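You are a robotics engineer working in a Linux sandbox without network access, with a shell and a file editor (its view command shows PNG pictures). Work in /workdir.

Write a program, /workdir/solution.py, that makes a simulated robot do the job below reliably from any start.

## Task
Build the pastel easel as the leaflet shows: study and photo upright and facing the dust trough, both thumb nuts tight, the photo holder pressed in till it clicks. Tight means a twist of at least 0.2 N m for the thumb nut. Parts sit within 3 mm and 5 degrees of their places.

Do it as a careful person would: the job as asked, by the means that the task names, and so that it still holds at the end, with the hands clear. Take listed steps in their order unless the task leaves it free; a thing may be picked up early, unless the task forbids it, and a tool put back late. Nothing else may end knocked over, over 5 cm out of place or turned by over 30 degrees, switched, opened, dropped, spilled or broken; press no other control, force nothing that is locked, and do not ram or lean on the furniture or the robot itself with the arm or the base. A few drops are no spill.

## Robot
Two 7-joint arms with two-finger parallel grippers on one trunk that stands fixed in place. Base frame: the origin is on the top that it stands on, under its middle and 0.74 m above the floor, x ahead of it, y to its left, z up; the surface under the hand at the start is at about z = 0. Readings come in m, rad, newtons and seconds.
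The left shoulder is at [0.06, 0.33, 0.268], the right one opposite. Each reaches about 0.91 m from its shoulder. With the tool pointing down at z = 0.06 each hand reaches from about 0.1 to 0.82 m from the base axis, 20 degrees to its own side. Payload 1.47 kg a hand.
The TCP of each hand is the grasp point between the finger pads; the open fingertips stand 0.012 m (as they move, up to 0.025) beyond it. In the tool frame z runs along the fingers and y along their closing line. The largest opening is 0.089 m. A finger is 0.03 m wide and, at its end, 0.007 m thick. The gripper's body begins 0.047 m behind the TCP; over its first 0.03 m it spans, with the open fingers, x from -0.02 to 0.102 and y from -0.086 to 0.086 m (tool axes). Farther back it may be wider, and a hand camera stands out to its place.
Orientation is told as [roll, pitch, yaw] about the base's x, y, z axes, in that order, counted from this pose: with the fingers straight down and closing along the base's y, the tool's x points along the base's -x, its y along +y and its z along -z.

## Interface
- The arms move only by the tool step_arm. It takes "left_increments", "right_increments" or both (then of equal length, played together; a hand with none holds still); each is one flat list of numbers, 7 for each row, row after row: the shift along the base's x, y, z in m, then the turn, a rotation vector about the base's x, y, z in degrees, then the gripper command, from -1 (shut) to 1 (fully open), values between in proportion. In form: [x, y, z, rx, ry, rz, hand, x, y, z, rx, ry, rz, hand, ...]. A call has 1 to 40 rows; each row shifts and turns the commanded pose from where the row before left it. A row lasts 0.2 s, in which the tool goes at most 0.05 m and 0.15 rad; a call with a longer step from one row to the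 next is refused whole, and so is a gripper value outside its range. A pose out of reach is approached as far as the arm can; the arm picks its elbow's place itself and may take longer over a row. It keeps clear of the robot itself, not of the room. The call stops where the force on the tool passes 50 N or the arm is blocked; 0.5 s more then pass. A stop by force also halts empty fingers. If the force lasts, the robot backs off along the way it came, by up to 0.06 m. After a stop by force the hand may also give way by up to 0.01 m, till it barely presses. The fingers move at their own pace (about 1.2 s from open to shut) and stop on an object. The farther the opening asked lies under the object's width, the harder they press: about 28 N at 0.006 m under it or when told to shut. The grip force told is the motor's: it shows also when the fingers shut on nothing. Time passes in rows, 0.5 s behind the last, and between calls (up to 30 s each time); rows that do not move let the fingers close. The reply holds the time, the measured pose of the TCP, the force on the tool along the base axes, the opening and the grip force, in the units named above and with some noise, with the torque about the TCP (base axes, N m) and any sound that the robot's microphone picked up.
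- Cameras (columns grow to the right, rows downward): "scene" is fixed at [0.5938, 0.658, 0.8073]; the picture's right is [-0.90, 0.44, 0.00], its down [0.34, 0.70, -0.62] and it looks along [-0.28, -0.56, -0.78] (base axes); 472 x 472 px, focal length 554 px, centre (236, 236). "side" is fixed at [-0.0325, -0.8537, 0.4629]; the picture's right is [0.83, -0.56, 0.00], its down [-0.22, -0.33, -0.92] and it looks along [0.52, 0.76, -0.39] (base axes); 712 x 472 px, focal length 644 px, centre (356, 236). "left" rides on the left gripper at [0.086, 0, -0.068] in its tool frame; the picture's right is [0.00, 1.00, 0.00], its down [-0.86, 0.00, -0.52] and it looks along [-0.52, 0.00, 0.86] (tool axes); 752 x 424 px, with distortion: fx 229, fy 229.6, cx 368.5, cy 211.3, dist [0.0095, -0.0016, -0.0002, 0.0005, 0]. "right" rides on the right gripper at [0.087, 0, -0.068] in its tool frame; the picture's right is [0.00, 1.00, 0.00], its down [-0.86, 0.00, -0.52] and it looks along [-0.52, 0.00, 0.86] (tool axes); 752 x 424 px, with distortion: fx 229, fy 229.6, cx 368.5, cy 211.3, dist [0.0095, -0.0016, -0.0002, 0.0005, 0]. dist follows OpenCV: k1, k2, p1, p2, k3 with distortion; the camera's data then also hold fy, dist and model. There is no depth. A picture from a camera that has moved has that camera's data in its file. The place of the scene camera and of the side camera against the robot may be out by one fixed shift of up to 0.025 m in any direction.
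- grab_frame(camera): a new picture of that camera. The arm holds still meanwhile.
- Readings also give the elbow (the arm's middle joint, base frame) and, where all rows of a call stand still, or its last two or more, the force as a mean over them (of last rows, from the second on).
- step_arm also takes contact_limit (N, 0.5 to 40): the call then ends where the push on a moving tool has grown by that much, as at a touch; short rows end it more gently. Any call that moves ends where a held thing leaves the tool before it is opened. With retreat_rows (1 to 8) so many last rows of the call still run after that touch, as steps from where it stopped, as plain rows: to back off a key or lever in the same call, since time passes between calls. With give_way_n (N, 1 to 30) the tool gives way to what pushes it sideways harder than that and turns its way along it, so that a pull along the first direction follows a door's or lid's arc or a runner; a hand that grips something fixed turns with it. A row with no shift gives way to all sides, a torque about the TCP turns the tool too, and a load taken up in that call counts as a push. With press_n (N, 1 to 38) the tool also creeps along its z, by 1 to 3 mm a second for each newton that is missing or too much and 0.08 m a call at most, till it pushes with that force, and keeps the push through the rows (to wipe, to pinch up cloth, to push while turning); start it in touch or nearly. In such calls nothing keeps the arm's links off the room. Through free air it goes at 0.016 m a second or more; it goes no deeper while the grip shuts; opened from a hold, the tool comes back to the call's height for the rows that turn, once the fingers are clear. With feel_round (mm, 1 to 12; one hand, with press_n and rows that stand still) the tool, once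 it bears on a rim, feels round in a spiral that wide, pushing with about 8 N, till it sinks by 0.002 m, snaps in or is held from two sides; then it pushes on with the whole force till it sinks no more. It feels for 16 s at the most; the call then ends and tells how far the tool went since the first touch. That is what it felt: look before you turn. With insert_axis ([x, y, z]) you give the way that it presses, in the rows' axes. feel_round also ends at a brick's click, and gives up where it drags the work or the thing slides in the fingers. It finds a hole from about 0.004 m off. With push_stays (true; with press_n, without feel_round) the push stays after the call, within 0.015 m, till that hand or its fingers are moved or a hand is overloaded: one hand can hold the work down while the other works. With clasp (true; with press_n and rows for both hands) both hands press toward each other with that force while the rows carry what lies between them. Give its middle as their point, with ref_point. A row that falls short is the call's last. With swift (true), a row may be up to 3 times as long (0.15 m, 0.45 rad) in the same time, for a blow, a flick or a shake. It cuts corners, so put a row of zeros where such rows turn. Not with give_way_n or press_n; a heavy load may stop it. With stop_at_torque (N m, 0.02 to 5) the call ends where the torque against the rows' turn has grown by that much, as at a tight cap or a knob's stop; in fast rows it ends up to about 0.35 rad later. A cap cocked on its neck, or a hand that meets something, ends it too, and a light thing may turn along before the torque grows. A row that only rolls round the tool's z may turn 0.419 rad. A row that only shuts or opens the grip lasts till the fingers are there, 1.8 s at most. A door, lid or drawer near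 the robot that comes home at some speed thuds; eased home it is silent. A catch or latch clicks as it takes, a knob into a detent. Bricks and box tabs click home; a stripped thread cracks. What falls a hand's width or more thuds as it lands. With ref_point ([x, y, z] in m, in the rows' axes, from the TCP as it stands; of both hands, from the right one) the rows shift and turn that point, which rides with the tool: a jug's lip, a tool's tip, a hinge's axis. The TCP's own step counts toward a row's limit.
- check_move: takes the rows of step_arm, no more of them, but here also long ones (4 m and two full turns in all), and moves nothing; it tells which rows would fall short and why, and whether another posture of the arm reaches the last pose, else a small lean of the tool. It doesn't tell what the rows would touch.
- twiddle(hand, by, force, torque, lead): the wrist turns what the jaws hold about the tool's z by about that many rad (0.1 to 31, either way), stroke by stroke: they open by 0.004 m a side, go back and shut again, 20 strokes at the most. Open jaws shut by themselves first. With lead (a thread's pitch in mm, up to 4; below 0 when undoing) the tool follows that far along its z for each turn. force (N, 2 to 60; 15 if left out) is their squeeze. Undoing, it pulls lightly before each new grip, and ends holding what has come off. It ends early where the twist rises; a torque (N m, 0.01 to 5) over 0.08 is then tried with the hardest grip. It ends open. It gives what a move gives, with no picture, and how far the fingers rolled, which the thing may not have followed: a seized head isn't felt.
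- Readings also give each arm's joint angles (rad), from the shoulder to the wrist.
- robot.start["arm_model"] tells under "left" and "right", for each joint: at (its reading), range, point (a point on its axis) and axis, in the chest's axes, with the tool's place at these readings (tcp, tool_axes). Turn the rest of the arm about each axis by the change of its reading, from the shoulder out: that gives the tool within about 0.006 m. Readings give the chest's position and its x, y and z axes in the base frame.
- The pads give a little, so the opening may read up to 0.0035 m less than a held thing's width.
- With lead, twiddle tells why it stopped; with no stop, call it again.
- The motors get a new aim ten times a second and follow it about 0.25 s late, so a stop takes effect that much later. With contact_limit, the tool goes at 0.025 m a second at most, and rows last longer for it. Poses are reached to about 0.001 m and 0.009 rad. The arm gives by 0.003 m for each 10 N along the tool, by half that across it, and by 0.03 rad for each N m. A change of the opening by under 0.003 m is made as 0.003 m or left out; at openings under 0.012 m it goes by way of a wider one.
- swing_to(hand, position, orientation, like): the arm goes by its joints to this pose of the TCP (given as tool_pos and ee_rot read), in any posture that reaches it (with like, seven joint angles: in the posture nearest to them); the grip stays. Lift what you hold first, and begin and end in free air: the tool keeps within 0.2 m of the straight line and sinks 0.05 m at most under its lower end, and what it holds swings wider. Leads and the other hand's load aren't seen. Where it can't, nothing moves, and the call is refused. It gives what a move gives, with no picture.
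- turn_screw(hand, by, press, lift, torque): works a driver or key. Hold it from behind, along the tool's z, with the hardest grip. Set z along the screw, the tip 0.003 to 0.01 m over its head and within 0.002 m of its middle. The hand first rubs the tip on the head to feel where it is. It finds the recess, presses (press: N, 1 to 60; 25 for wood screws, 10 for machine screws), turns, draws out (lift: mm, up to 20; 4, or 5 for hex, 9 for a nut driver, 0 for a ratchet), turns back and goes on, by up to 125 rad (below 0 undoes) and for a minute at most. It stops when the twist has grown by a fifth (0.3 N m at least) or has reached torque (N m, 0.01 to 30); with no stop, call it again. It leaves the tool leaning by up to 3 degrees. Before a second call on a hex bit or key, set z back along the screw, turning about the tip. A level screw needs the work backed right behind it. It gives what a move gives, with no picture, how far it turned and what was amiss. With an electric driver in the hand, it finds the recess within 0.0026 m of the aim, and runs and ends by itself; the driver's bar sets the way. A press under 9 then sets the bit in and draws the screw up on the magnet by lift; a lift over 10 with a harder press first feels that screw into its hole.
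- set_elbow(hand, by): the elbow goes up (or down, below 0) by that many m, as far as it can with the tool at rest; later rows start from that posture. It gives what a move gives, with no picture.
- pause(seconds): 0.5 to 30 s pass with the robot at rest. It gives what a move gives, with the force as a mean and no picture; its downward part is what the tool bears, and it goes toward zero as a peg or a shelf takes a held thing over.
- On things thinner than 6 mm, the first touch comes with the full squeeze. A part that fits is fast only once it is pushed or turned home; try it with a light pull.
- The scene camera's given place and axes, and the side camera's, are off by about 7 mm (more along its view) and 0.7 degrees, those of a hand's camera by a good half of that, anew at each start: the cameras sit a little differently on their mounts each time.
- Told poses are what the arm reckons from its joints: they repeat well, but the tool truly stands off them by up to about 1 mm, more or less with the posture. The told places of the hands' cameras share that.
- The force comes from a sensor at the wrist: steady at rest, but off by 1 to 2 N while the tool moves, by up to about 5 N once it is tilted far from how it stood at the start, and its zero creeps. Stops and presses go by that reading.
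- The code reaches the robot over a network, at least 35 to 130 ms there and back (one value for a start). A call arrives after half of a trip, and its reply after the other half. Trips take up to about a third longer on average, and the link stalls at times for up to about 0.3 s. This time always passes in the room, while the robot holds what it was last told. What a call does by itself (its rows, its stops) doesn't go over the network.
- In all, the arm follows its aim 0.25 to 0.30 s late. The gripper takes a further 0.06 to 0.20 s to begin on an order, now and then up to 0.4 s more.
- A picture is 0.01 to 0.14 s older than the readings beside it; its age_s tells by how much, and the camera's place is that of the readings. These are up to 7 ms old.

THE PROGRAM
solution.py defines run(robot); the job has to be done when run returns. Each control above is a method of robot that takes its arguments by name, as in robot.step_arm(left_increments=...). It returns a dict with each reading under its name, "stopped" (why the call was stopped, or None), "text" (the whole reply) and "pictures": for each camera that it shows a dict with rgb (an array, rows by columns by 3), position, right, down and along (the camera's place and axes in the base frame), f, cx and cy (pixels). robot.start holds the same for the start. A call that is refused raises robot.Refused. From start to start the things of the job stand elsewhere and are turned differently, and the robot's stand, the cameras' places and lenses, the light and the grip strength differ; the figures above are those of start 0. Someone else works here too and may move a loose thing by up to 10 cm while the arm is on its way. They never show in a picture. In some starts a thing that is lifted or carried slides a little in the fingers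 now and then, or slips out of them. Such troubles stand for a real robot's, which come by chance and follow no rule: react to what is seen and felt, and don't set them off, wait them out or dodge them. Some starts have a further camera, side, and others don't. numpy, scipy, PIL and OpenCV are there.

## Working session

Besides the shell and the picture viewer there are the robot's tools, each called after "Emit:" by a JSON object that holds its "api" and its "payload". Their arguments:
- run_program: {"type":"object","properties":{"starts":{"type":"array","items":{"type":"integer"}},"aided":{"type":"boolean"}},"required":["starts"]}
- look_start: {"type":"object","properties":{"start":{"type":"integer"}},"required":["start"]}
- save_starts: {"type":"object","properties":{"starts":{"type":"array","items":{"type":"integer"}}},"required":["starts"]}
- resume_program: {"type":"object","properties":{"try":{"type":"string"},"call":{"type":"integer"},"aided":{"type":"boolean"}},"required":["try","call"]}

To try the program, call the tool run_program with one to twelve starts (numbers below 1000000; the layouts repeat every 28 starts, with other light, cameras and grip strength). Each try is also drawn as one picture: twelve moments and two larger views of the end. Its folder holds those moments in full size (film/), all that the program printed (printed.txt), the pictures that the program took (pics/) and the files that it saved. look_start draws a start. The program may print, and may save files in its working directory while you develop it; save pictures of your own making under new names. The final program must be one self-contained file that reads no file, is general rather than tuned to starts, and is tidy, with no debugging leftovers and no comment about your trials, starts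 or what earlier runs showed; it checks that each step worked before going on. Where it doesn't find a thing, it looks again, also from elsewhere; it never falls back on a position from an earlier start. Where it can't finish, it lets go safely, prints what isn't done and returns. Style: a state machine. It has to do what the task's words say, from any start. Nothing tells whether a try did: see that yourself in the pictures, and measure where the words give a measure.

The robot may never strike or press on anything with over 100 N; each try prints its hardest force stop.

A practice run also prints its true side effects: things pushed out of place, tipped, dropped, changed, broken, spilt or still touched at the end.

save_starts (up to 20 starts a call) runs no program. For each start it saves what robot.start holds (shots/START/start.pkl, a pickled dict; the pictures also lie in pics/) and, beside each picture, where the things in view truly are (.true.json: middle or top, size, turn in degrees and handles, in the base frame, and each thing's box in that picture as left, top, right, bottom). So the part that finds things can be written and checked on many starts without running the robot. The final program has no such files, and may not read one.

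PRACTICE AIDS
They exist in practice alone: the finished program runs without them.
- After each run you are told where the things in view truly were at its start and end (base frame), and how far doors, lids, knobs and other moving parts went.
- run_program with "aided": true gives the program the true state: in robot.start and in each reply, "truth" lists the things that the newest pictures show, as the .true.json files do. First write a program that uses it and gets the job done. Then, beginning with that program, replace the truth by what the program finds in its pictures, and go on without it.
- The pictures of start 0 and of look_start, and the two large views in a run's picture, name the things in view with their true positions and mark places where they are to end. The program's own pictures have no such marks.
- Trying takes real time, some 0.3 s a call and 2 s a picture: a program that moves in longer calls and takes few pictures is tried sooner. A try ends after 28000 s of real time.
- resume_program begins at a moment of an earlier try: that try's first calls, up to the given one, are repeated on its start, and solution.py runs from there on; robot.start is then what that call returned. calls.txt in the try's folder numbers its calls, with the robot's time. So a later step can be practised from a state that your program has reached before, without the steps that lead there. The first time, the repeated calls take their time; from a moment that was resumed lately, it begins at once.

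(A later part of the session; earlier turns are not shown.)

```bash
cd /workdir && sed -n 1,380p src/h_job.py
```

```text
# ---------------------------------------------------------------- the job

AWKWARD = 5.5
MOST_SETBACKS, MOST_PLANS = 11, 40
SWING_HEIGHT = 0.45
GIVE = 0.3 * MM
NUT_TORQUE, NUT_LEAD = 0.3, 1.0
FEELS = [[(0.0, 0.0)] + [(-r * math.cos(a * DEG), r * math.sin(a * DEG)) for a in angles]
         for r, angles in ((1.3, (0, 180, 60, -60, 120, -120)), (2.4, (30, -30, 90, -90, 150, -150)), (2.8, (0, 60, -60, 180, 120, -120)))]
SURVEY = ((0.33, 0.0, 90), (0.33, 0.17, 90), (0.33, 0.36, 90), (0.52, 0.47, 180), (0.52, 0.28, 180), (0.52, 0.09, 180),
          (0.33, 0.1, 240), (0.33, 0.28, 250), (0.33, 0.47, 250))


def straight(a, b, step=0.025):
    count = 1 + int(apart(a, b)[0] / step)
    return [between(a, b, k / count) for k in range(count + 1)]


def way_in(step, grip, seat):
    """The tool's poses from free air down into a seat."""
    place = seat @ grip.slant @ grip.tool
    hover = raised(place, step.depth * MM + HOVER)
    return straight(hover @ shift(z=-grip.back), hover)[:-1] + straight(hover, place)


@dataclasses.dataclass
class Plan:
    arm: Arm
    grip: Grip
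    seat: int
    entry: tuple = None
    cost: float = math.inf

    @property
    def key(self):
        return self.arm.side, id(self.grip), self.seat


class Job:
    """The state machine: each state is a method that returns the next state, or raises a setback."""

    def __init__(self, robot):
        self.rig = Rig(robot)
        self.scene = Scene(self.rig)
        self.where, self.built = self.scene.where, self.scene.riders['base']
        self.steps, self.surveyed = list(STEPS), False
        self.active = None
        self.begin_step()

    def begin_step(self):
        self.choice = self.origin = None
        self.banned, self.missed, self.setbacks = {}, [], []
        self.plans = self.regrips = self.asides = 0

    def run(self, state=State.SURVEY):
        while state is not State.END:
            self.enter(state)
            try:
                state = getattr(self, state.name.lower())()
            except (Setback, self.rig.robot.Refused) as setback:
                self.note('SETBACK', state.name, setback)
                self.setbacks.append(setback)
                if isinstance(setback, NoWay) and self.choice:
                    self.ban()
                hopeful = len(self.setbacks) <= MOST_SETBACKS
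                state = State.END if state is State.FINISH else State.RECOVER if hopeful else State.FINISH
        self.report()

    def report(self):
        if self.steps:
            print('Not done:', ', '.join(dict.fromkeys(step.part for step in self.steps)) + '.', 'Last setback:', self.setbacks[-1])
        else:
            print('The easel is built.')

    @property
    def step(self):
        return self.steps[0]

    @property
    def arm(self):
        return self.choice.arm

    @property
    def seat(self):
        return self.step.seats(self.where)[self.choice.seat]

    # ---- getting about

    def travel(self, arm, *goals):
        """Takes a hand over everything to the handiest of some poses, if need be by way of an easy posture.
        The other arm is parked first."""
        if self.active not in (None, arm):
            self.park(self.active)
        self.active = arm
        if not self.reach(arm, goals):
            self.unwind(arm)
            if not self.reach(arm, goals):
                raise NoWay('there is no way to the pose')

    def unwind(self, arm):
        """Takes a hand high over the table, where its arm can swing into the easy posture."""
        self.note('UNWIND', arm.joints)
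        home = hand_pose((0.38, 0.33 * arm.sign, SWING_HEIGHT), math.pi)
        top = raised(arm.aim, max(0, SWING_HEIGHT - arm.aim[2, 3]))
        leaning = [top @ turn(axis, angle * DEG) for angle in (0, 25, -25, 50, -50) for axis in (X, Y)]
        if not self.reach(arm, [home]) and not self.reach(arm, leaning[1:]):
            arm.try_to(top)
        if arm.aim[2, 3] < TALLEST + 0.06:
            raise NoWay(f'the {arm.side} arm cannot rise')
        if norm(arm.joints - EASY_POSTURE) > 0.4:
            arm.swing(home)
        self.note('   unwound', arm.joints)

    def reach(self, arm, goals):
        skyline = self.scene.skyline()
        searches = [routes(arm, arm.aim, arm.joints, goal, skyline, arm.load) for goal in goals]
        for batch in itertools.zip_longest(*searches):
            for way, _ in sorted(filter(None, batch), key=lambda r: len(r[0]) + 5 * arm.chain.cramp(r[1])):
                if arm.can_follow(way):
                    arm.go(*way, still=2)
                    return True
        return False

    def send_either(self, goals):
        """Takes the hand at work to one of some poses or, if it can't get there, the other hand."""
        arm = self.active or self.rig.left
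        try:
            self.travel(arm, *goals)
        except NoWay:
            self.travel(self.rig.other(arm), *goals)
        return self.active

    def park(self, arm):
        self.travel(arm, *(hand_pose((0.3, 0.74 * arm.sign, 0.36), arm.sign * yaw * DEG) for yaw in (200, 290)))
        arm.raise_elbow()
        self.active = None

    def aloft(self, tool):
        """A pose of the hand at work, raised as far as it takes to stand over everything."""
        load = self.active.load if self.active else None
        return raised(tool, max(0, clear_heights([tool], self.scene.skyline(), load)[0] - tool[2, 3]))

    def lower(self, line, height, pace, limit):
        """Lowers the tool to a height over a pose, or till it touches; returns the height reached."""
        stopped = self.active.move(raised(line, height), pace=pace, contact_limit=limit, still=0)
        self.miss('touch' if stopped else 'free')
        return self.active.pose[2, 3] - line[2, 3]

    # ---- planning

    def plan(self):
        """Chooses how to take the next part; one that lies badly is first set down where there is room."""
        self.choice = None
        self.plans += 1
        if self.plans > MOST_PLANS:
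            raise Setback(f'the {self.step.part} cannot be taken')
        if self.step.part not in self.where:
            return State.SEARCH
        if self.active:
            self.active.raise_elbow()
        choice = self.best_plan(self.step, self.where[self.step.part])
        if choice.cost > AWKWARD and self.active:
            self.unwind(self.active)
            choice = self.best_plan(self.step, self.where[self.step.part])
        if choice.cost > AWKWARD and self.step.depth and self.asides < 3 and (self.step.push_fit or choice.cost == math.inf):
            aside = self.step_aside()
            detour = self.best_plan(aside, self.where[aside.part])
            if detour.cost + 3 < choice.cost:
                self.steps.insert(0, aside)
                choice = detour
        if choice.cost == math.inf:
            self.banned.clear()
            raise Setback(f'there is no way to hold the {self.step.part}')
        self.note('plan', self.step.part, round(choice.cost, 2), choice.arm.side, [g is choice.grip for g in self.step.grips].index(True), choice.seat)
        self.choice = choice
        return State.APPROACH

    def ban(self):
        """Rules the plan out, and makes those dearer that bring the same hand to the seat in the same way."""
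        self.banned[self.choice.key] = self.choice.entry

    def free_seats(self, step):
        """The part's seats that no part of its kind sits in, with their numbers."""
        twins = [where for name, where in self.where.items() if name != step.part and SHAPES[name] is SHAPES[step.part]]
        return [(k, seat) for k, seat in enumerate(step.seats(self.where)) if all(apart(seat, twin)[0] > 0.02 for twin in twins)]

    def best_plan(self, step, where, good=0.0):
        """The hand, the grip and the seat with the most room round them, for a part that lies at where."""
        scene, name, seats = self.scene, step.part, self.free_seats(step)
        options, known = [], {}
        for grip in step.grips:
            hand, pick = hand_shape(round(grip.opening / MM)), where @ grip.tool
            cost = grip.cost + scene.crowding(hand, straight(raised(pick, 0.2), pick), [name]) if pick[2, 2] < -0.4 else math.inf
            cost += 5 * sum(apart(pick, missed)[0] < 0.012 and apart(pick, missed)[1] < 20 * DEG for missed in self.missed)
            for k, seat in seats if cost < math.inf else ():
                way = way_in(step, grip, seat)
                key = (np.round(way[-1], 3) + 0.0).tobytes()
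                if key not in known:
                    known[key] = scene.crowding(hand, way, [name])
                for arm in self.rig.arms:
                    option = Plan(arm, grip, k, (arm.side, key))
                    refusals = list(self.banned.values()).count(option.entry)
                    options.append((cost + known[key] + refusals + self.trespass(arm, pick, way[-1]), option, way))
        best, skyline, fetches = Plan(None, None, 0), scene.skyline(), {}
        for cost, option, way in sorted(options, key=lambda option: option[0]):
            if cost < best.cost - 0.3 and best.cost > good and option.key not in self.banned:
                arm, pick = option.arm, where @ option.grip.tool
                if option.key[:2] not in fetches:
                    fetches[option.key[:2]] = next(routes(arm, arm.aim, arm.joints, pick, skyline), None)
                option.cost = cost + self.strain(arm, fetches[option.key[:2]], way, skyline, Load(name, inv(option.grip.tool)))
                best = min(best, option, key=lambda plan: plan.cost)
        return best

    def trespass(self, arm, pick, place):
        """A cost for reaching across, and for bringing the wrist or the camera close to the other arm's shoulder."""
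        offsets = apply(place, [[0, 0, -0.27], arm.eye[:3, 3]]) - self.rig.other(arm).chain.shoulder
        lacking = np.maximum(0, (0.24, 0.2) - np.linalg.norm(offsets[:, :2], axis=1))
        return 20 * max(0, 0.02 - arm.sign * pick[1, 3]) + lacking.sum() / 0.025

    def strain(self, arm, fetch, way, skyline, load):
        """A cost for the postures of an arm that fetches a part and takes it along a way in."""
        carry = fetch and next(routes(arm, fetch[0][-1], fetch[1], way[0], skyline, load), None)
        enter = carry and arm.chain.follow(carry[1], way)
        if not enter:
            return math.inf
        return (len(fetch[0]) + len(carry[0])) / 200 + sum(
            arm.chain.cramp(joints) + self.scene.forearm_crowding(arm.chain.forearm(joints))
            for joints in (fetch[1], carry[1], enter[-1]))

    def step_aside(self):
        """A step that sets the next part down on a free patch of the table or the base, lying so that it is easy to take."""
        name, scene, shape = self.step.part, self.scene, SHAPES[self.step.part]
        laid = settled(shape, self.where[name])
        easy = 3 + min((grip.cost for grip in self.step.grips if grip.back), default=0)
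        patches = list(itertools.islice(scene.free_patches(shape.radius, apply(self.where[name], shape.middle)), 3))
        spots = []
        for patch in patches + [apply(self.where['base'], np.array([0, FORK_Y + 10, BASE_TOP]) * MM)]:
            turned = (shift(*patch) @ turn(Z, yaw * DEG) @ laid for yaw in (0, 180, 90, 270, 45, 225, 135, 315))
            free = (spot for spot in turned if scene.crowding(shape, [raised(spot, MM)], [name, 'base']) < 1)
            spots += itertools.islice((spot for spot in free if self.best_plan(self.step, spot, easy).cost < easy), 2)
        return Step(name, lambda _: spots, table_grips(shape, laid), 0)

    def feasible(self, pick):
        """Asks the robot whether it can take the part and bring it to its seat, at first with some leeway to spare."""
        arm, grip = self.arm, self.choice.grip
        way, down = way_in(self.step, grip, self.seat), arm.chain.follow(arm.joints, [pick])
        for carry, joints in routes(arm, pick, down[0], way[0], self.scene.skyline(), Load(self.step.part, inv(grip.tool))) if down else ():
            enter = arm.chain.follow(joints, way)
            if enter and (self.setbacks or arm.chain.leeway(enter[-1]) > 0.15) and arm.can_follow([pick] + carry + way):
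                return True
        return False

    # ---- looking

    def survey(self):
        """Finds the kit's things, and whatever else stands on the table."""
        views = self.sweep()
        if not self.locate('base', views):
            raise Lost('the base is not to be seen')
        self.scene.map_clutter(views)
        for arm in reversed(self.rig.arms):
            self.calibrate(arm)
        if not self.locate('stand', views):
            raise Lost('the stand is not to be seen')
        for name in (*BATTENS, 'rest', 'holder'):
            self.locate(name, views)
        self.scene.map_clutter(views)
        self.surveyed = True
        self.begin_step()
        return State.PLAN

    def sweep(self):
        """Pictures of the whole table, from both hands; after each setback they look another way."""
        views, aside = [], (0, 20, -20)[len(self.setbacks) % 3]
        for arm in self.rig.arms:
            arm.grip = 1.0
            arm.go(raised(arm.aim, max(0, 0.33 - arm.aim[2, 3])), still=0)
        self.active = self.active or self.rig.right
        for arm in self.rig.arms:
            for x, y, yaw in SURVEY:
                with contextlib.suppress(NoWay):
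                    self.travel(arm, self.aloft(hand_pose((x, arm.sign * y, 0.33), arm.sign * (yaw + aside) * DEG)))
                    views.append(arm.look())
        self.show('survey', [], views)
        self.scene.tables.update(table_tones(views))
        return views

    def look_round(self, arm, point, height):
        """Pictures of a place from three sides."""
        views, bearing = [], arm.chain.polar(shift(*point))[0]
        for angle in (60, 180, 300):
            for x, aside in itertools.product((point[0], max(point[0], 0.3)), (0, -30, 30)):
                with contextlib.suppress(NoWay):
                    self.travel(arm, self.aloft(hand_pose((x, point[1], height), bearing + arm.sign * (angle + aside) * DEG)))
                    views.append(arm.look())
                    break
        return views

    def calibrate(self, arm):
        """Finds how the hand's camera sits, from three looks at the base."""
        views = self.look_round(arm, self.where['base'][:3, 3], 0.235)
        body = loose(BASE, self.where['base'], (8, 8, 0.02, 0.01, 0.01, 2))
        fit([body], views, self.scene.bodies(['base']), (14, 14, 12, 10, 8, 6, 5, 4, 3, 2, 2, 2), calibrate=True)
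        self.show('cal', [body], views)
        if len(views) < 2 or not body.seen:
            arm.mount.offset = np.zeros(6)
            raise Setback(f'the {arm.side} camera does not show the base')
        self.where['base'] = body.pose

    def locate(self, name, views, guesses=(), **window):
        """Looks for a thing in pictures, and believes in it if they show it clearly."""
        bodies = self.scene.find(name, views, guesses, **window)
        self.found(name, bodies, views)
        if bodies[name].seen:
            self.where.update((other, body.pose) for other, body in bodies.items())
        return bodies[name].seen

    def search(self):
        """Looks for the part, or with the part in hand for the base: first where it was last, then all over the table."""
        holding = self.active and self.active.load
        name = 'base' if holding else self.step.part
        guesses = [where for where in (self.where.get(name), None if holding else self.origin) if where is not None]
        if guesses and self.active:
            point = apply(guesses[0], SHAPES[name].middle)
            self.active.grip = -1.0 if holding else 1.0
            views = self.look_round(self.active, point, 0.29)
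            if views and self.relocate(name, views, guesses, corners=point[:2] + [[-0.2], [0.2]], pitch=2 * MM):
                return State.AIM if holding else State.PLAN
        if not holding:
            views = self.sweep()
            if self.relocate(name, views, guesses):
                self.scene.map_clutter(views)
                return State.PLAN
        raise Lost(f'the {name} is not to be seen')

    def relocate(self, name, views, guesses, **window):
        """Finds a thing anew, after the base and the stand if the pictures show that those have moved."""
        for carrier, riders in self.scene.riders.items():
            bodies = self.scene.assembly(carrier, self.where[carrier], (3, 3, 0.02, 0.01, 0.01, 2), 0.1)
            best_fit([bodies], views, self.scene.bodies(bodies))
            if bodies[carrier].evidence.sum() < -10 and self.locate(carrier, views, **window) and name in riders:
                return True
        if name != 'base':
            self.scene.take(name)
            guesses = guesses + [seat for _, seat in self.free_seats(self.step)]
        return self.locate(name, views, guesses, **window)

    def refine(self, bodies, views, others=(), reaches=(5, 4, 3, 3, 2, 2)):
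        """Fits named bodies to pictures, and believes the result."""
        fit(list(bodies.values()), views, self.scene.bodies(bodies) + list(others), reaches)
        self.show(' '.join(bodies), list(bodies.values()), views)
        self.where.update((name, body.pose) for name, body in bodies.items())
        return bodies

    def easel(self, play):
        return self.scene.assembly('base', self.where['base'], (2, 2, 1, 0.15, 0.15, 1), play)

    def ways_slid(self, views):
        """The ways in which the part may have slid down and turned between the fingers: as amounts, as its poses
        in the hand, and how well the pictures suit each. For a part that has been righted, down was once across."""
        load, down = self.arm.load, -views[-1].tool[2, :3]
        shape, tip = SHAPES[load.name], fingertip(load.width)
        pads = shift(z=tip / 2) @ turn(Y, math.atan2(down[0], down[2]))
        deep = min(45, (tip - apply(load.taken, shape.coarse)[:, 2].min()) / MM)
        low, high = sorted((0, -8 * round((self.origin @ inv(load.taken) @ pads)[2, 0])))
        amounts, moves = slides(pads, np.arange(low - 2.4, high + 2.5, 0.8), np.arange(-1.6, deep, 0.8), np.arange(-20, 20.1, 0.5))
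        scores = np.mean([scan(Body(shape, load.taken, held=True), view, moves @ load.taken) for view in views], 0)
        astray = amounts[:, 0] - np.clip(amounts[:, 0], low, high)
        return amounts, moves @ load.taken, scores - 0.004 * astray ** 2 - 0.002 * np.abs(amounts[:, 2])

    def has_slid(self, views):
        """Whether the pictures show clearly that the part has slid; it takes more each time."""
        amounts, _, scores = self.ways_slid(views)
        gain = scores.max() - scores[(np.abs(amounts) < (2.5, 1.7, 1.1)).all(1)].max()
        self.note('   slide', amounts[scores.argmax()], f'gain {gain:.2f} of {scores.max():.2f}', 'SLID' * int(gain > 0.07 * (1 + self.regrips)))
        return gain > 0.07 * (1 + self.regrips)

    def held(self, view):
```

```bash
cd /workdir && sed -n 380,740p src/h_job.py
```

```text
    def held(self, view):
        """The part in the hand, fitted to a picture."""
        load = self.arm.load
        play = Freedom((0.5, 0.3, 0.4, 0.2, 0.25, 0.2), shift(z=fingertip(load.width) / 2))
        part = Body(SHAPES[load.name], load.taken, play, held=True)
        fit([part], [view], reaches=(3, 3, 2, 2))
        self.show(load.name, [part], [view])
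        return part

    # ---- taking a part

    def approach(self):
        """Looks at the part from one side (at a fallen post from both, for its groove) and from right over the grip."""
        arm, name = self.arm, self.step.part
        shape, pick = SHAPES[name], self.where[name] @ self.choice.grip.tool
        middle = apply(self.where[name], shape.middle)
        out = (middle - arm.chain.shoulder)[:2]
        x, y = arm.chain.shoulder[:2] + unit(out) * max(norm(out), 0.22)
        yaw = arm.chain.polar(pick)[3]
        arm.grip = 1.0
        views, in_stand = [], name in self.scene.riders['stand']
        sides = [self.aloft(hand_pose((x, y, pick[2, 3] + 0.09), yaw + s * 90 * DEG)) for s in (-1, 1)]
        for goals in (sides[:1], sides[1:]) if shape is POST and not in_stand else [sides]:
            with contextlib.suppress(NoWay):
                self.travel(arm, *goals)
                views.append(arm.look())
        self.travel(arm, self.aloft(raised(pick, 0.05)))
        views.append(arm.look())
        if name in BATTENS:
            free = loose(shape, self.where[name], (3, 3, 3, 0.05, 2.5, 3))
            fit([free], views, self.scene.bodies([name]), (7, 5, 4, 3, 2, 2))
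            self.note('   pitch', round(free.pose[2, 0] / DEG, 2))
            if abs(free.pose[2, 0]) > (3 if shape is TROUGH else 1.1) * DEG:
                self.where[name] = free.pose
        elif not in_stand:
            self.locate(name, views, [self.where[name]], corners=middle[:2] + [[-0.08], [0.08]], pitch=2 * MM)
            if not arm.near(raised(self.where[name] @ self.choice.grip.tool, arm.aim[2, 3] - pick[2, 3]), 0.02):
                return State.PLAN
        body = loose(shape, self.where[name], (3, 3, 0.5, 1.5, 1.5, 3)) if in_stand else resting(shape, self.where[name])
        self.refine({name: body}, views, reaches=(7, 5, 4, 3, 2, 2))
        if gone(body) or not body.seen:
            raise Lost(f'the {name} is not where it was')
        return State.GRASP

    def grasp(self):
        arm, grip, name = self.arm, self.choice.grip, self.step.part
        pick = self.where[name] @ grip.tool
        if not self.feasible(pick):
            self.note('BANNED')
            self.ban()
            return State.PLAN
        arm.set_gap(grip.opening)
        arm.go(raised(pick, arm.aim[2, 3] - pick[2, 3]), still=0)
        self.missed.append(pick)
        arm.go(pick, pace=0.005, contact_limit=6)
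        self.origin = self.where[name]
        self.clamp()
        if arm.move(raised(arm.aim, 0.03), pace=0.005, contact_limit=12):
            arm.try_to(pick, pace=0.005, contact_limit=20)
            self.let_go(self.origin)
            raise Setback(f'the {name} does not lift')
        self.missed.pop()
        return State.AIM if self.step.depth else State.SET_DOWN

    def clamp(self):
        """Shuts the fingers on the part, which turns it square to them."""
        arm, grip, name = self.arm, self.choice.grip, self.step.part
        arm.set_gap(0)
        self.note('shut', arm.gap, arm.force, arm.read('grip_force'))
        if not max(grip.width - 3.5 * MM, 0.4 * grip.width) < arm.gap < grip.width + 2 * MM:
            raise Setback(f'the {name} is not between the fingers')
        seen, ideal = inv(arm.pose) @ self.scene.take(name), inv(grip.tool)
        middle = apply(inv(seen), Z * fingertip(grip.width) / 2)
        slip = apply(seen, middle) - apply(ideal, middle)
        taken = shift(slip[0], 0, slip[2]) @ ideal
        arm.load = Load(name, taken, arm.gap, taken)

    def let_go(self, where):
        self.arm.set_gap(self.choice.grip.opening)
        self.arm.load = None
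        self.where[self.step.part] = where

    def lay_down(self, place, early=math.inf):
        """Lowers the part to a place and leaves it there, unless it meets something so much too early."""
        arm = self.arm
        line = place @ inv(arm.load.where)
        self.travel(arm, raised(line, HOVER))
        if self.lower(line, -4 * MM, 3 * MM, 9 if SHAPES[arm.load.name] is POST else 5) > early:
            raise Setback(f'there is no room for the {self.step.part}')
        self.let_go(place)
        arm.go(raised(arm.aim, 0.06), pace=0.02, still=0)

    def set_down(self):
        """Puts the part on a free patch of the table."""
        self.lay_down(self.seat, 6 * MM * (1 + len(self.setbacks)))
        self.steps.pop(0)
        self.banned.clear()
        self.asides += 1
        return State.PLAN

    def put_back(self):
        """Lays a part that has slid back where it lay, to take it anew."""
        self.regrips += 1
        self.lay_down(self.origin)
        return State.APPROACH

    def square(self):
        """Stands a card that has slid on the front of the base, and grips it anew as it stands there."""
        arm, grip, name = self.arm, self.choice.grip, self.step.part
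        self.regrips += 1
        spot = pose(self.seat[:3, :3], (self.where['base'] @ at(0, FORK_Y, BASE_TOP))[:3, 3])
        self.travel(arm, raised(spot @ grip.tool, HOVER))
        self.lower(spot @ grip.tool, -2 * MM, 3 * MM, 5)
        for _ in range(2):
            self.let_go(spot)
            arm.go(spot @ grip.tool, pace=0.005, contact_limit=6)
            self.clamp()
            amounts, moves = slides(np.eye(4), np.arange(-25, 25, 0.3), 0, 0)
            taken, view = arm.load.taken, arm.look()
            best = (scan(Body(SHAPES[name], taken, held=True), view, moves @ taken) - 0.003 * np.abs(amounts[:, 0])).argmax()
            arm.load.where = arm.load.taken = moves[best] @ taken
            self.note('   squared', amounts[best])
            self.show(name, [Body(SHAPES[name], arm.load.taken, Freedom((1,) * 6), held=True)], [view])
            spot = arm.pose @ arm.load.taken
            if abs(amounts[best, 0]) < 2:
                break
        arm.go(raised(arm.aim, 0.03), pace=0.005, contact_limit=12)
        return State.AIM

    def gauge(self):
        """Sets the part down just beside its seat, which evens a long one out, to feel how far it has slid.
        A push fit would go in askew after a slide, so that part is taken anew."""
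        arm, load = self.arm, self.arm.load
        self.regrips += 1
        line = raised(self.seat @ self.choice.grip.slant, self.step.depth * MM) @ inv(load.taken)
        aside = unit(line[:3, 1] * [1, 1, 0])
        line = shift(*aside * math.copysign(6.5 * MM, -aside @ self.where['base'][:3, 1])) @ line
        self.travel(arm, raised(line, HOVER))
        long = load.name in BATTENS
        if long:
            arm.go(raised(line, self.lower(line, -8 * MM, 1.5 * MM, 12) + 5 * MM), pace=0.005, still=2)
        felt = max(-MM, self.lower(line, -4 * MM, 1.5 * MM, 2))
        arm.go(raised(line, felt + 0.008), pace=0.005, still=2)
        amounts, poses, scores = self.ways_slid([arm.look()])
        points, rows = SHAPES[load.name].coarse, (line @ poses)[:, 2]
        sunk = apply(line @ load.taken, points)[:, 2].min() - (rows[:, :3] @ points.T).min(1) - rows[:, 3]
        doubts = (np.abs(amounts) > 0.1) @ (0.08, 0, 1 if long else 0.08)
        best = (scores - doubts - 0.05 * ((sunk - felt) / MM) ** 2).argmax()
        load.where = load.taken = poses[best]
        load.gauged = True
        self.note('   gauged', round(felt / MM, 1), amounts[best])
        unfit = self.step.push_fit and np.abs(amounts[best, :2]).max() > 2.5
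        return State.PUT_BACK if unfit and self.regrips < 4 else State.AIM

    # ---- putting it in

    def aim(self):
        """Brings the part over its seat, and measures the one against the other."""
        arm, step, grip = self.arm, self.step, self.choice.grip
        self.travel(arm, way_in(step, grip, self.seat)[0])
        views = []
        for height, options in ((HOVER, dict(pace=0.02)), (0.008, dict(pace=0.005, contact_limit=3))):
            arm.go(raised(self.seat @ grip.slant, step.depth * MM + height) @ inv(arm.load.where), still=2, **options)
            views.append(arm.look())
            if self.has_slid(views):
                return step.if_slid
            part = self.held(views[-1])
            arm.load.where = part.pose
            if gone(*self.refine(self.easel(0.25), views[-1:], [part]).values()):
                raise Lost('the base is not where it was')
        return State.GAUGE if step.gauged and not arm.load.gauged else State.INSERT

    def feel_in(self):
        """Feels for the way into the seat; returns the tool's pose for the part seated along it, and the height over that."""
        arm, step, seat = self.arm, self.step, self.seat
        depth, limit = step.depth * MM, step.force
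        entered = depth - (3 * MM if step.push_fit else min(4.5 * MM, 0.6 * depth))
        aimed = seat @ self.choice.grip.slant @ inv(arm.load.where)
        for dx, dy in FEELS[len(self.setbacks) % len(FEELS)]:
            line = shift(*level(aimed)[:3, :2] @ (dx * MM, dy * MM)) @ aimed
            arm.go(raised(line, depth + 3 * MM), pace=0.01, still=2)
            free = arm.force
            self.miss(f'aim {dx:.1f} {dy:.1f}')
            height = self.lower(line, entered - 2 * MM - limit * GIVE, MM, limit)
            if height > entered:
                arm.go(raised(line, depth + 3 * MM), pace=0.005, still=0)
            if step.if_slid is not State.GAUGE and self.has_slid([arm.look()]):
                break
            if height < entered:
                return line, height, free
        raise Setback(f'the {step.part} does not go in')

    def insert(self):
        """Lowers the part to its seat, yielding to what pushes it sideways."""
        arm = self.arm
        self.rig.clicked = False
        line, height, free = self.feel_in()
        if self.step.push_fit:
            arm.move(raised(line, height), still=0)
            return State.RELEASE
        jams = 0
        while jams < 5:
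            goal = max(height - 0.04, 8 * MM) if height > 10 * MM else -4 * MM
            height = self.lower(line, goal, *((4 * MM, 5) if goal > 0 else (MM, 3)))
            if height < (6.5 if jams > 1 else 2.5) * MM:
                return State.SETTLE if self.choice.grip.slanting else State.RELEASE
            if height > goal + 1.5 * MM:
                jams += 1
                push = unit((arm.force - free) * [1, 1, 0]) * 0.8 * MM
                height += 3 * MM
            else:
                arm.move(still=2)
                push = np.clip((arm.force - free) * [1, 1, 0] / 6.7, -1, 1) * MM
            self.note('    push', push / MM)
            line = shift(*push) @ line
            arm.go(raised(line, height), still=0)
        raise Setback(f'the {self.step.part} jams')

    def settle(self):
        """Draws the slanting trough against the front of its recess, so that it falls in flat."""
        arm = self.arm
        arm.go(raised(arm.aim, 1.5 * MM))
        arm.move(shift(*self.where['base'][:3, 1] * -5 * MM) @ arm.aim, pace=MM, contact_limit=2, still=0)
        self.miss('settled')
        return State.RELEASE

    def release(self):
        """Leaves the part in its seat."""
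        self.let_go(self.seat)
        self.built.append(self.step.part)
        self.arm.go(raised(self.arm.aim, 0.01), way_in(self.step, self.choice.grip, self.seat)[0], pace=0.02, still=0)
        return self.step.then

    def over_nut(self, yaw, height=0.0):
        middle = apply(self.where[self.step.part], NUT.middle)
        return hand_pose(middle + Z * (fingertip(self.choice.grip.width) - 3.5 * MM + height), yaw)

    def hindrance(self, plan):
        """A cost for twiddling a nut: the hand has no room to roll close to the other arm's shoulder."""
        cramped = self.rig.other(plan.arm).chain.polar(self.seat)[1] < 0.25
        return 4 * (plan.key in self.banned) + 2 * cramped + (plan.arm is not self.arm)

    def tighten(self):
        """Runs the nut down its stud till the twist reaches the torque."""
        name, grip = self.step.part, self.choice.grip
        self.choice = min((dataclasses.replace(self.choice, arm=arm) for arm in self.rig.arms), key=self.hindrance)
        arm = self.arm
        arm.set_gap(grip.opening)
        self.travel(arm, *(self.over_nut(yaw * DEG, 0.03) for yaw in range(0, 360, 45)))
        if all(gone(self.refine(self.easel(play), [arm.look()])[name]) for play in (0.25, 1.0)):
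            raise self.missing()
        start = self.over_nut(arm.chain.polar(arm.aim)[3])
        arm.go(raised(start, 0.02), start, pace=0.005, contact_limit=6)
        left, run, stopped = self.where[name][2, 3] - self.seat[2, 3] + NUT_TRAVEL * MM, 0.0, ''
        while not stopped and run < left + 3 * MM:
            reply = self.rig.call('twiddle', hand=arm.side, by=31, force=15, torque=NUT_TORQUE, lead=NUT_LEAD)
            self.note('twiddle', [t for t in reply['text'].split('\n') if not t.startswith(('left_', 'right_', 'chest'))], arm.pose[:3, 3] - start[:3, 3])
            rolled = sum(map(float, re.findall(r'fingers rolled: -?([\d.]+)', reply['text'])))
            run += rolled / (2 * math.pi) * NUT_LEAD * MM
            stopped = reply['stopped'] or ('' if rolled > 1 else 'the fingers do not roll')
        self.where[name] = raised(self.where[name], -min(run, left))
        arm.aim, arm.grip = arm.pose, 2 * arm.gap / FULL_GAP - 1
        arm.go(raised(arm.aim, 0.04), pace=0.02, still=0)
        self.note('TIGHT', stopped, round(run / MM, 1), round(left / MM, 1))
        if 'torque asked for' not in stopped or run < left - 3 * MM:
            raise (NoWay if 'no room' in stopped else Setback)(f'{name} is not tight on the rail')
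        return State.CHECK

    def press(self):
        """Pushes the holder home with the shut fingertips, till it clicks. The push has to be straight, so each
        step makes up for how the arm bends sideways under it; a hard push also goes round a little."""
        top = self.where[self.step.part] @ shift(z=HOLDER.hi[2])
        arm = self.send_either([raised(top @ at(0, 0, 0, yaw) @ DOWN, fingertip(0) + 0.025) for yaw in (90, 270)])
        home = raised(arm.aim, -0.025)
        arm.set_gap(0)
        arm.go(raised(home, 0.012), pace=0.005, contact_limit=5, still=2)
        free, aim = arm.force, arm.aim
        for k in range(40):
            push, off = (arm.force - free)[2], arm.pose[:3, 3] - home[:3, 3]
            self.note('   press', np.round(off / MM, 1), np.round(arm.force - free, 1))
            if self.rig.clicked or off[2] < -5 * MM:
                break
            wiggle = turn(Z, k)[:3, 0] * 1.2 * MM * (push > 33)
            aim = shift(*wiggle - off * [1, 1, 0]) @ raised(aim, -min(2, (42 - push) / 4) * MM)
            if arm.move(aim, still=2):
                break
        arm.go(raised(home, 0.025), pace=0.01, still=0)
        self.note('CLICKED', self.rig.clicked)
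        if not self.rig.clicked:
            raise self.missing() if off[2] < -5 * MM else Setback('the holder does not click')
        return State.CHECK

    def missing(self):
        self.built.remove(self.step.part)
        return Lost(f'the {self.step.part} is not in its place')

    def check(self):
        """Looks at the easel from above its front and, if the part does not seem in place, from three sides.
        A nut that has run down tight or a holder that has clicked is in place, and must not be pulled at."""
        name, frame = self.step.part, self.where['base'] @ at(0, 15, 320)
        for arm in self.rig.arms:
            arm.grip = 1.0
        arm = self.send_either([self.aloft(frame @ at(0, 0, 0, yaw) @ DOWN) for yaw in (90, 50, 130)])
        for again in (False, True):
            views = self.look_round(arm, self.seat[:3, 3], 0.3) if again else [arm.look()]
            body = self.refine(self.easel(1.0), views)[name]
            self.checked(name, body, raised(self.seat, -NUT_TRAVEL * MM * (name in NUTS)))
            off = norm(apply(body.pose, body.shape.middle) - apply(self.seat, body.shape.middle))
            if self.step.then is not State.CHECK or (body.seen and off < 3.5 * MM):
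                self.steps.pop(0)
                self.begin_step()
                return State.PLAN if self.steps else State.FINISH
        raise self.missing()

    # ---- setbacks, and the end

    def recover(self):
        """Gets clear of things, and takes the step up again: with the part if it is still held, else by looking for it."""
        arm = self.active
        if arm and arm.holds():
            arm.try_to(raised(arm.aim, max(0, way_in(self.step, self.choice.grip, self.seat)[0][2, 3] - arm.aim[2, 3])),
                       pace=0.005, contact_limit=15)
            arm.raise_elbow()
            if self.step.depth and isinstance(self.setbacks[-1], Lost):
                return State.SEARCH
            if self.step.depth:
                return State.PUT_BACK if self.step.push_fit and len(self.setbacks) % 3 == 2 else self.step.if_slid
            self.choice.seat = (self.choice.seat + 1) % len(self.step.seats(self.where))
            return State.SET_DOWN
        if arm and arm.load:
            self.where[arm.load.name] = self.scene.fallen(SHAPES[arm.load.name], arm.pose @ arm.load.where)
            arm.load = None
        if arm:
            arm.set_gap(max(arm.gap, self.choice.grip.opening if self.choice else FULL_GAP))
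            arm.try_to(raised(arm.aim, 0.03), pace=0.005)
            arm.raise_elbow()
        if not self.surveyed:
            return State.SURVEY
        if not self.step.depth:
            self.steps.pop(0)
        return self.step.then if self.step.part in self.built else State.SEARCH

    def finish(self):
        """Puts a part that is still held back where it was taken from, and takes the hand away."""
        arm = self.active
        if arm and arm.holds():
            with contextlib.suppress(Setback):
                self.travel(arm, raised(self.origin @ inv(arm.load.where), HOVER))
            self.lower(arm.aim, -arm.aim[2, 3], 3 * MM, 4)
            arm.set_gap(arm.gap + 0.012)
            arm.go(raised(arm.aim, 0.06), pace=0.02)
        if arm:
            arm.load = None
            self.park(arm)
        return State.END


def run(robot):
    Job(robot).run()
```

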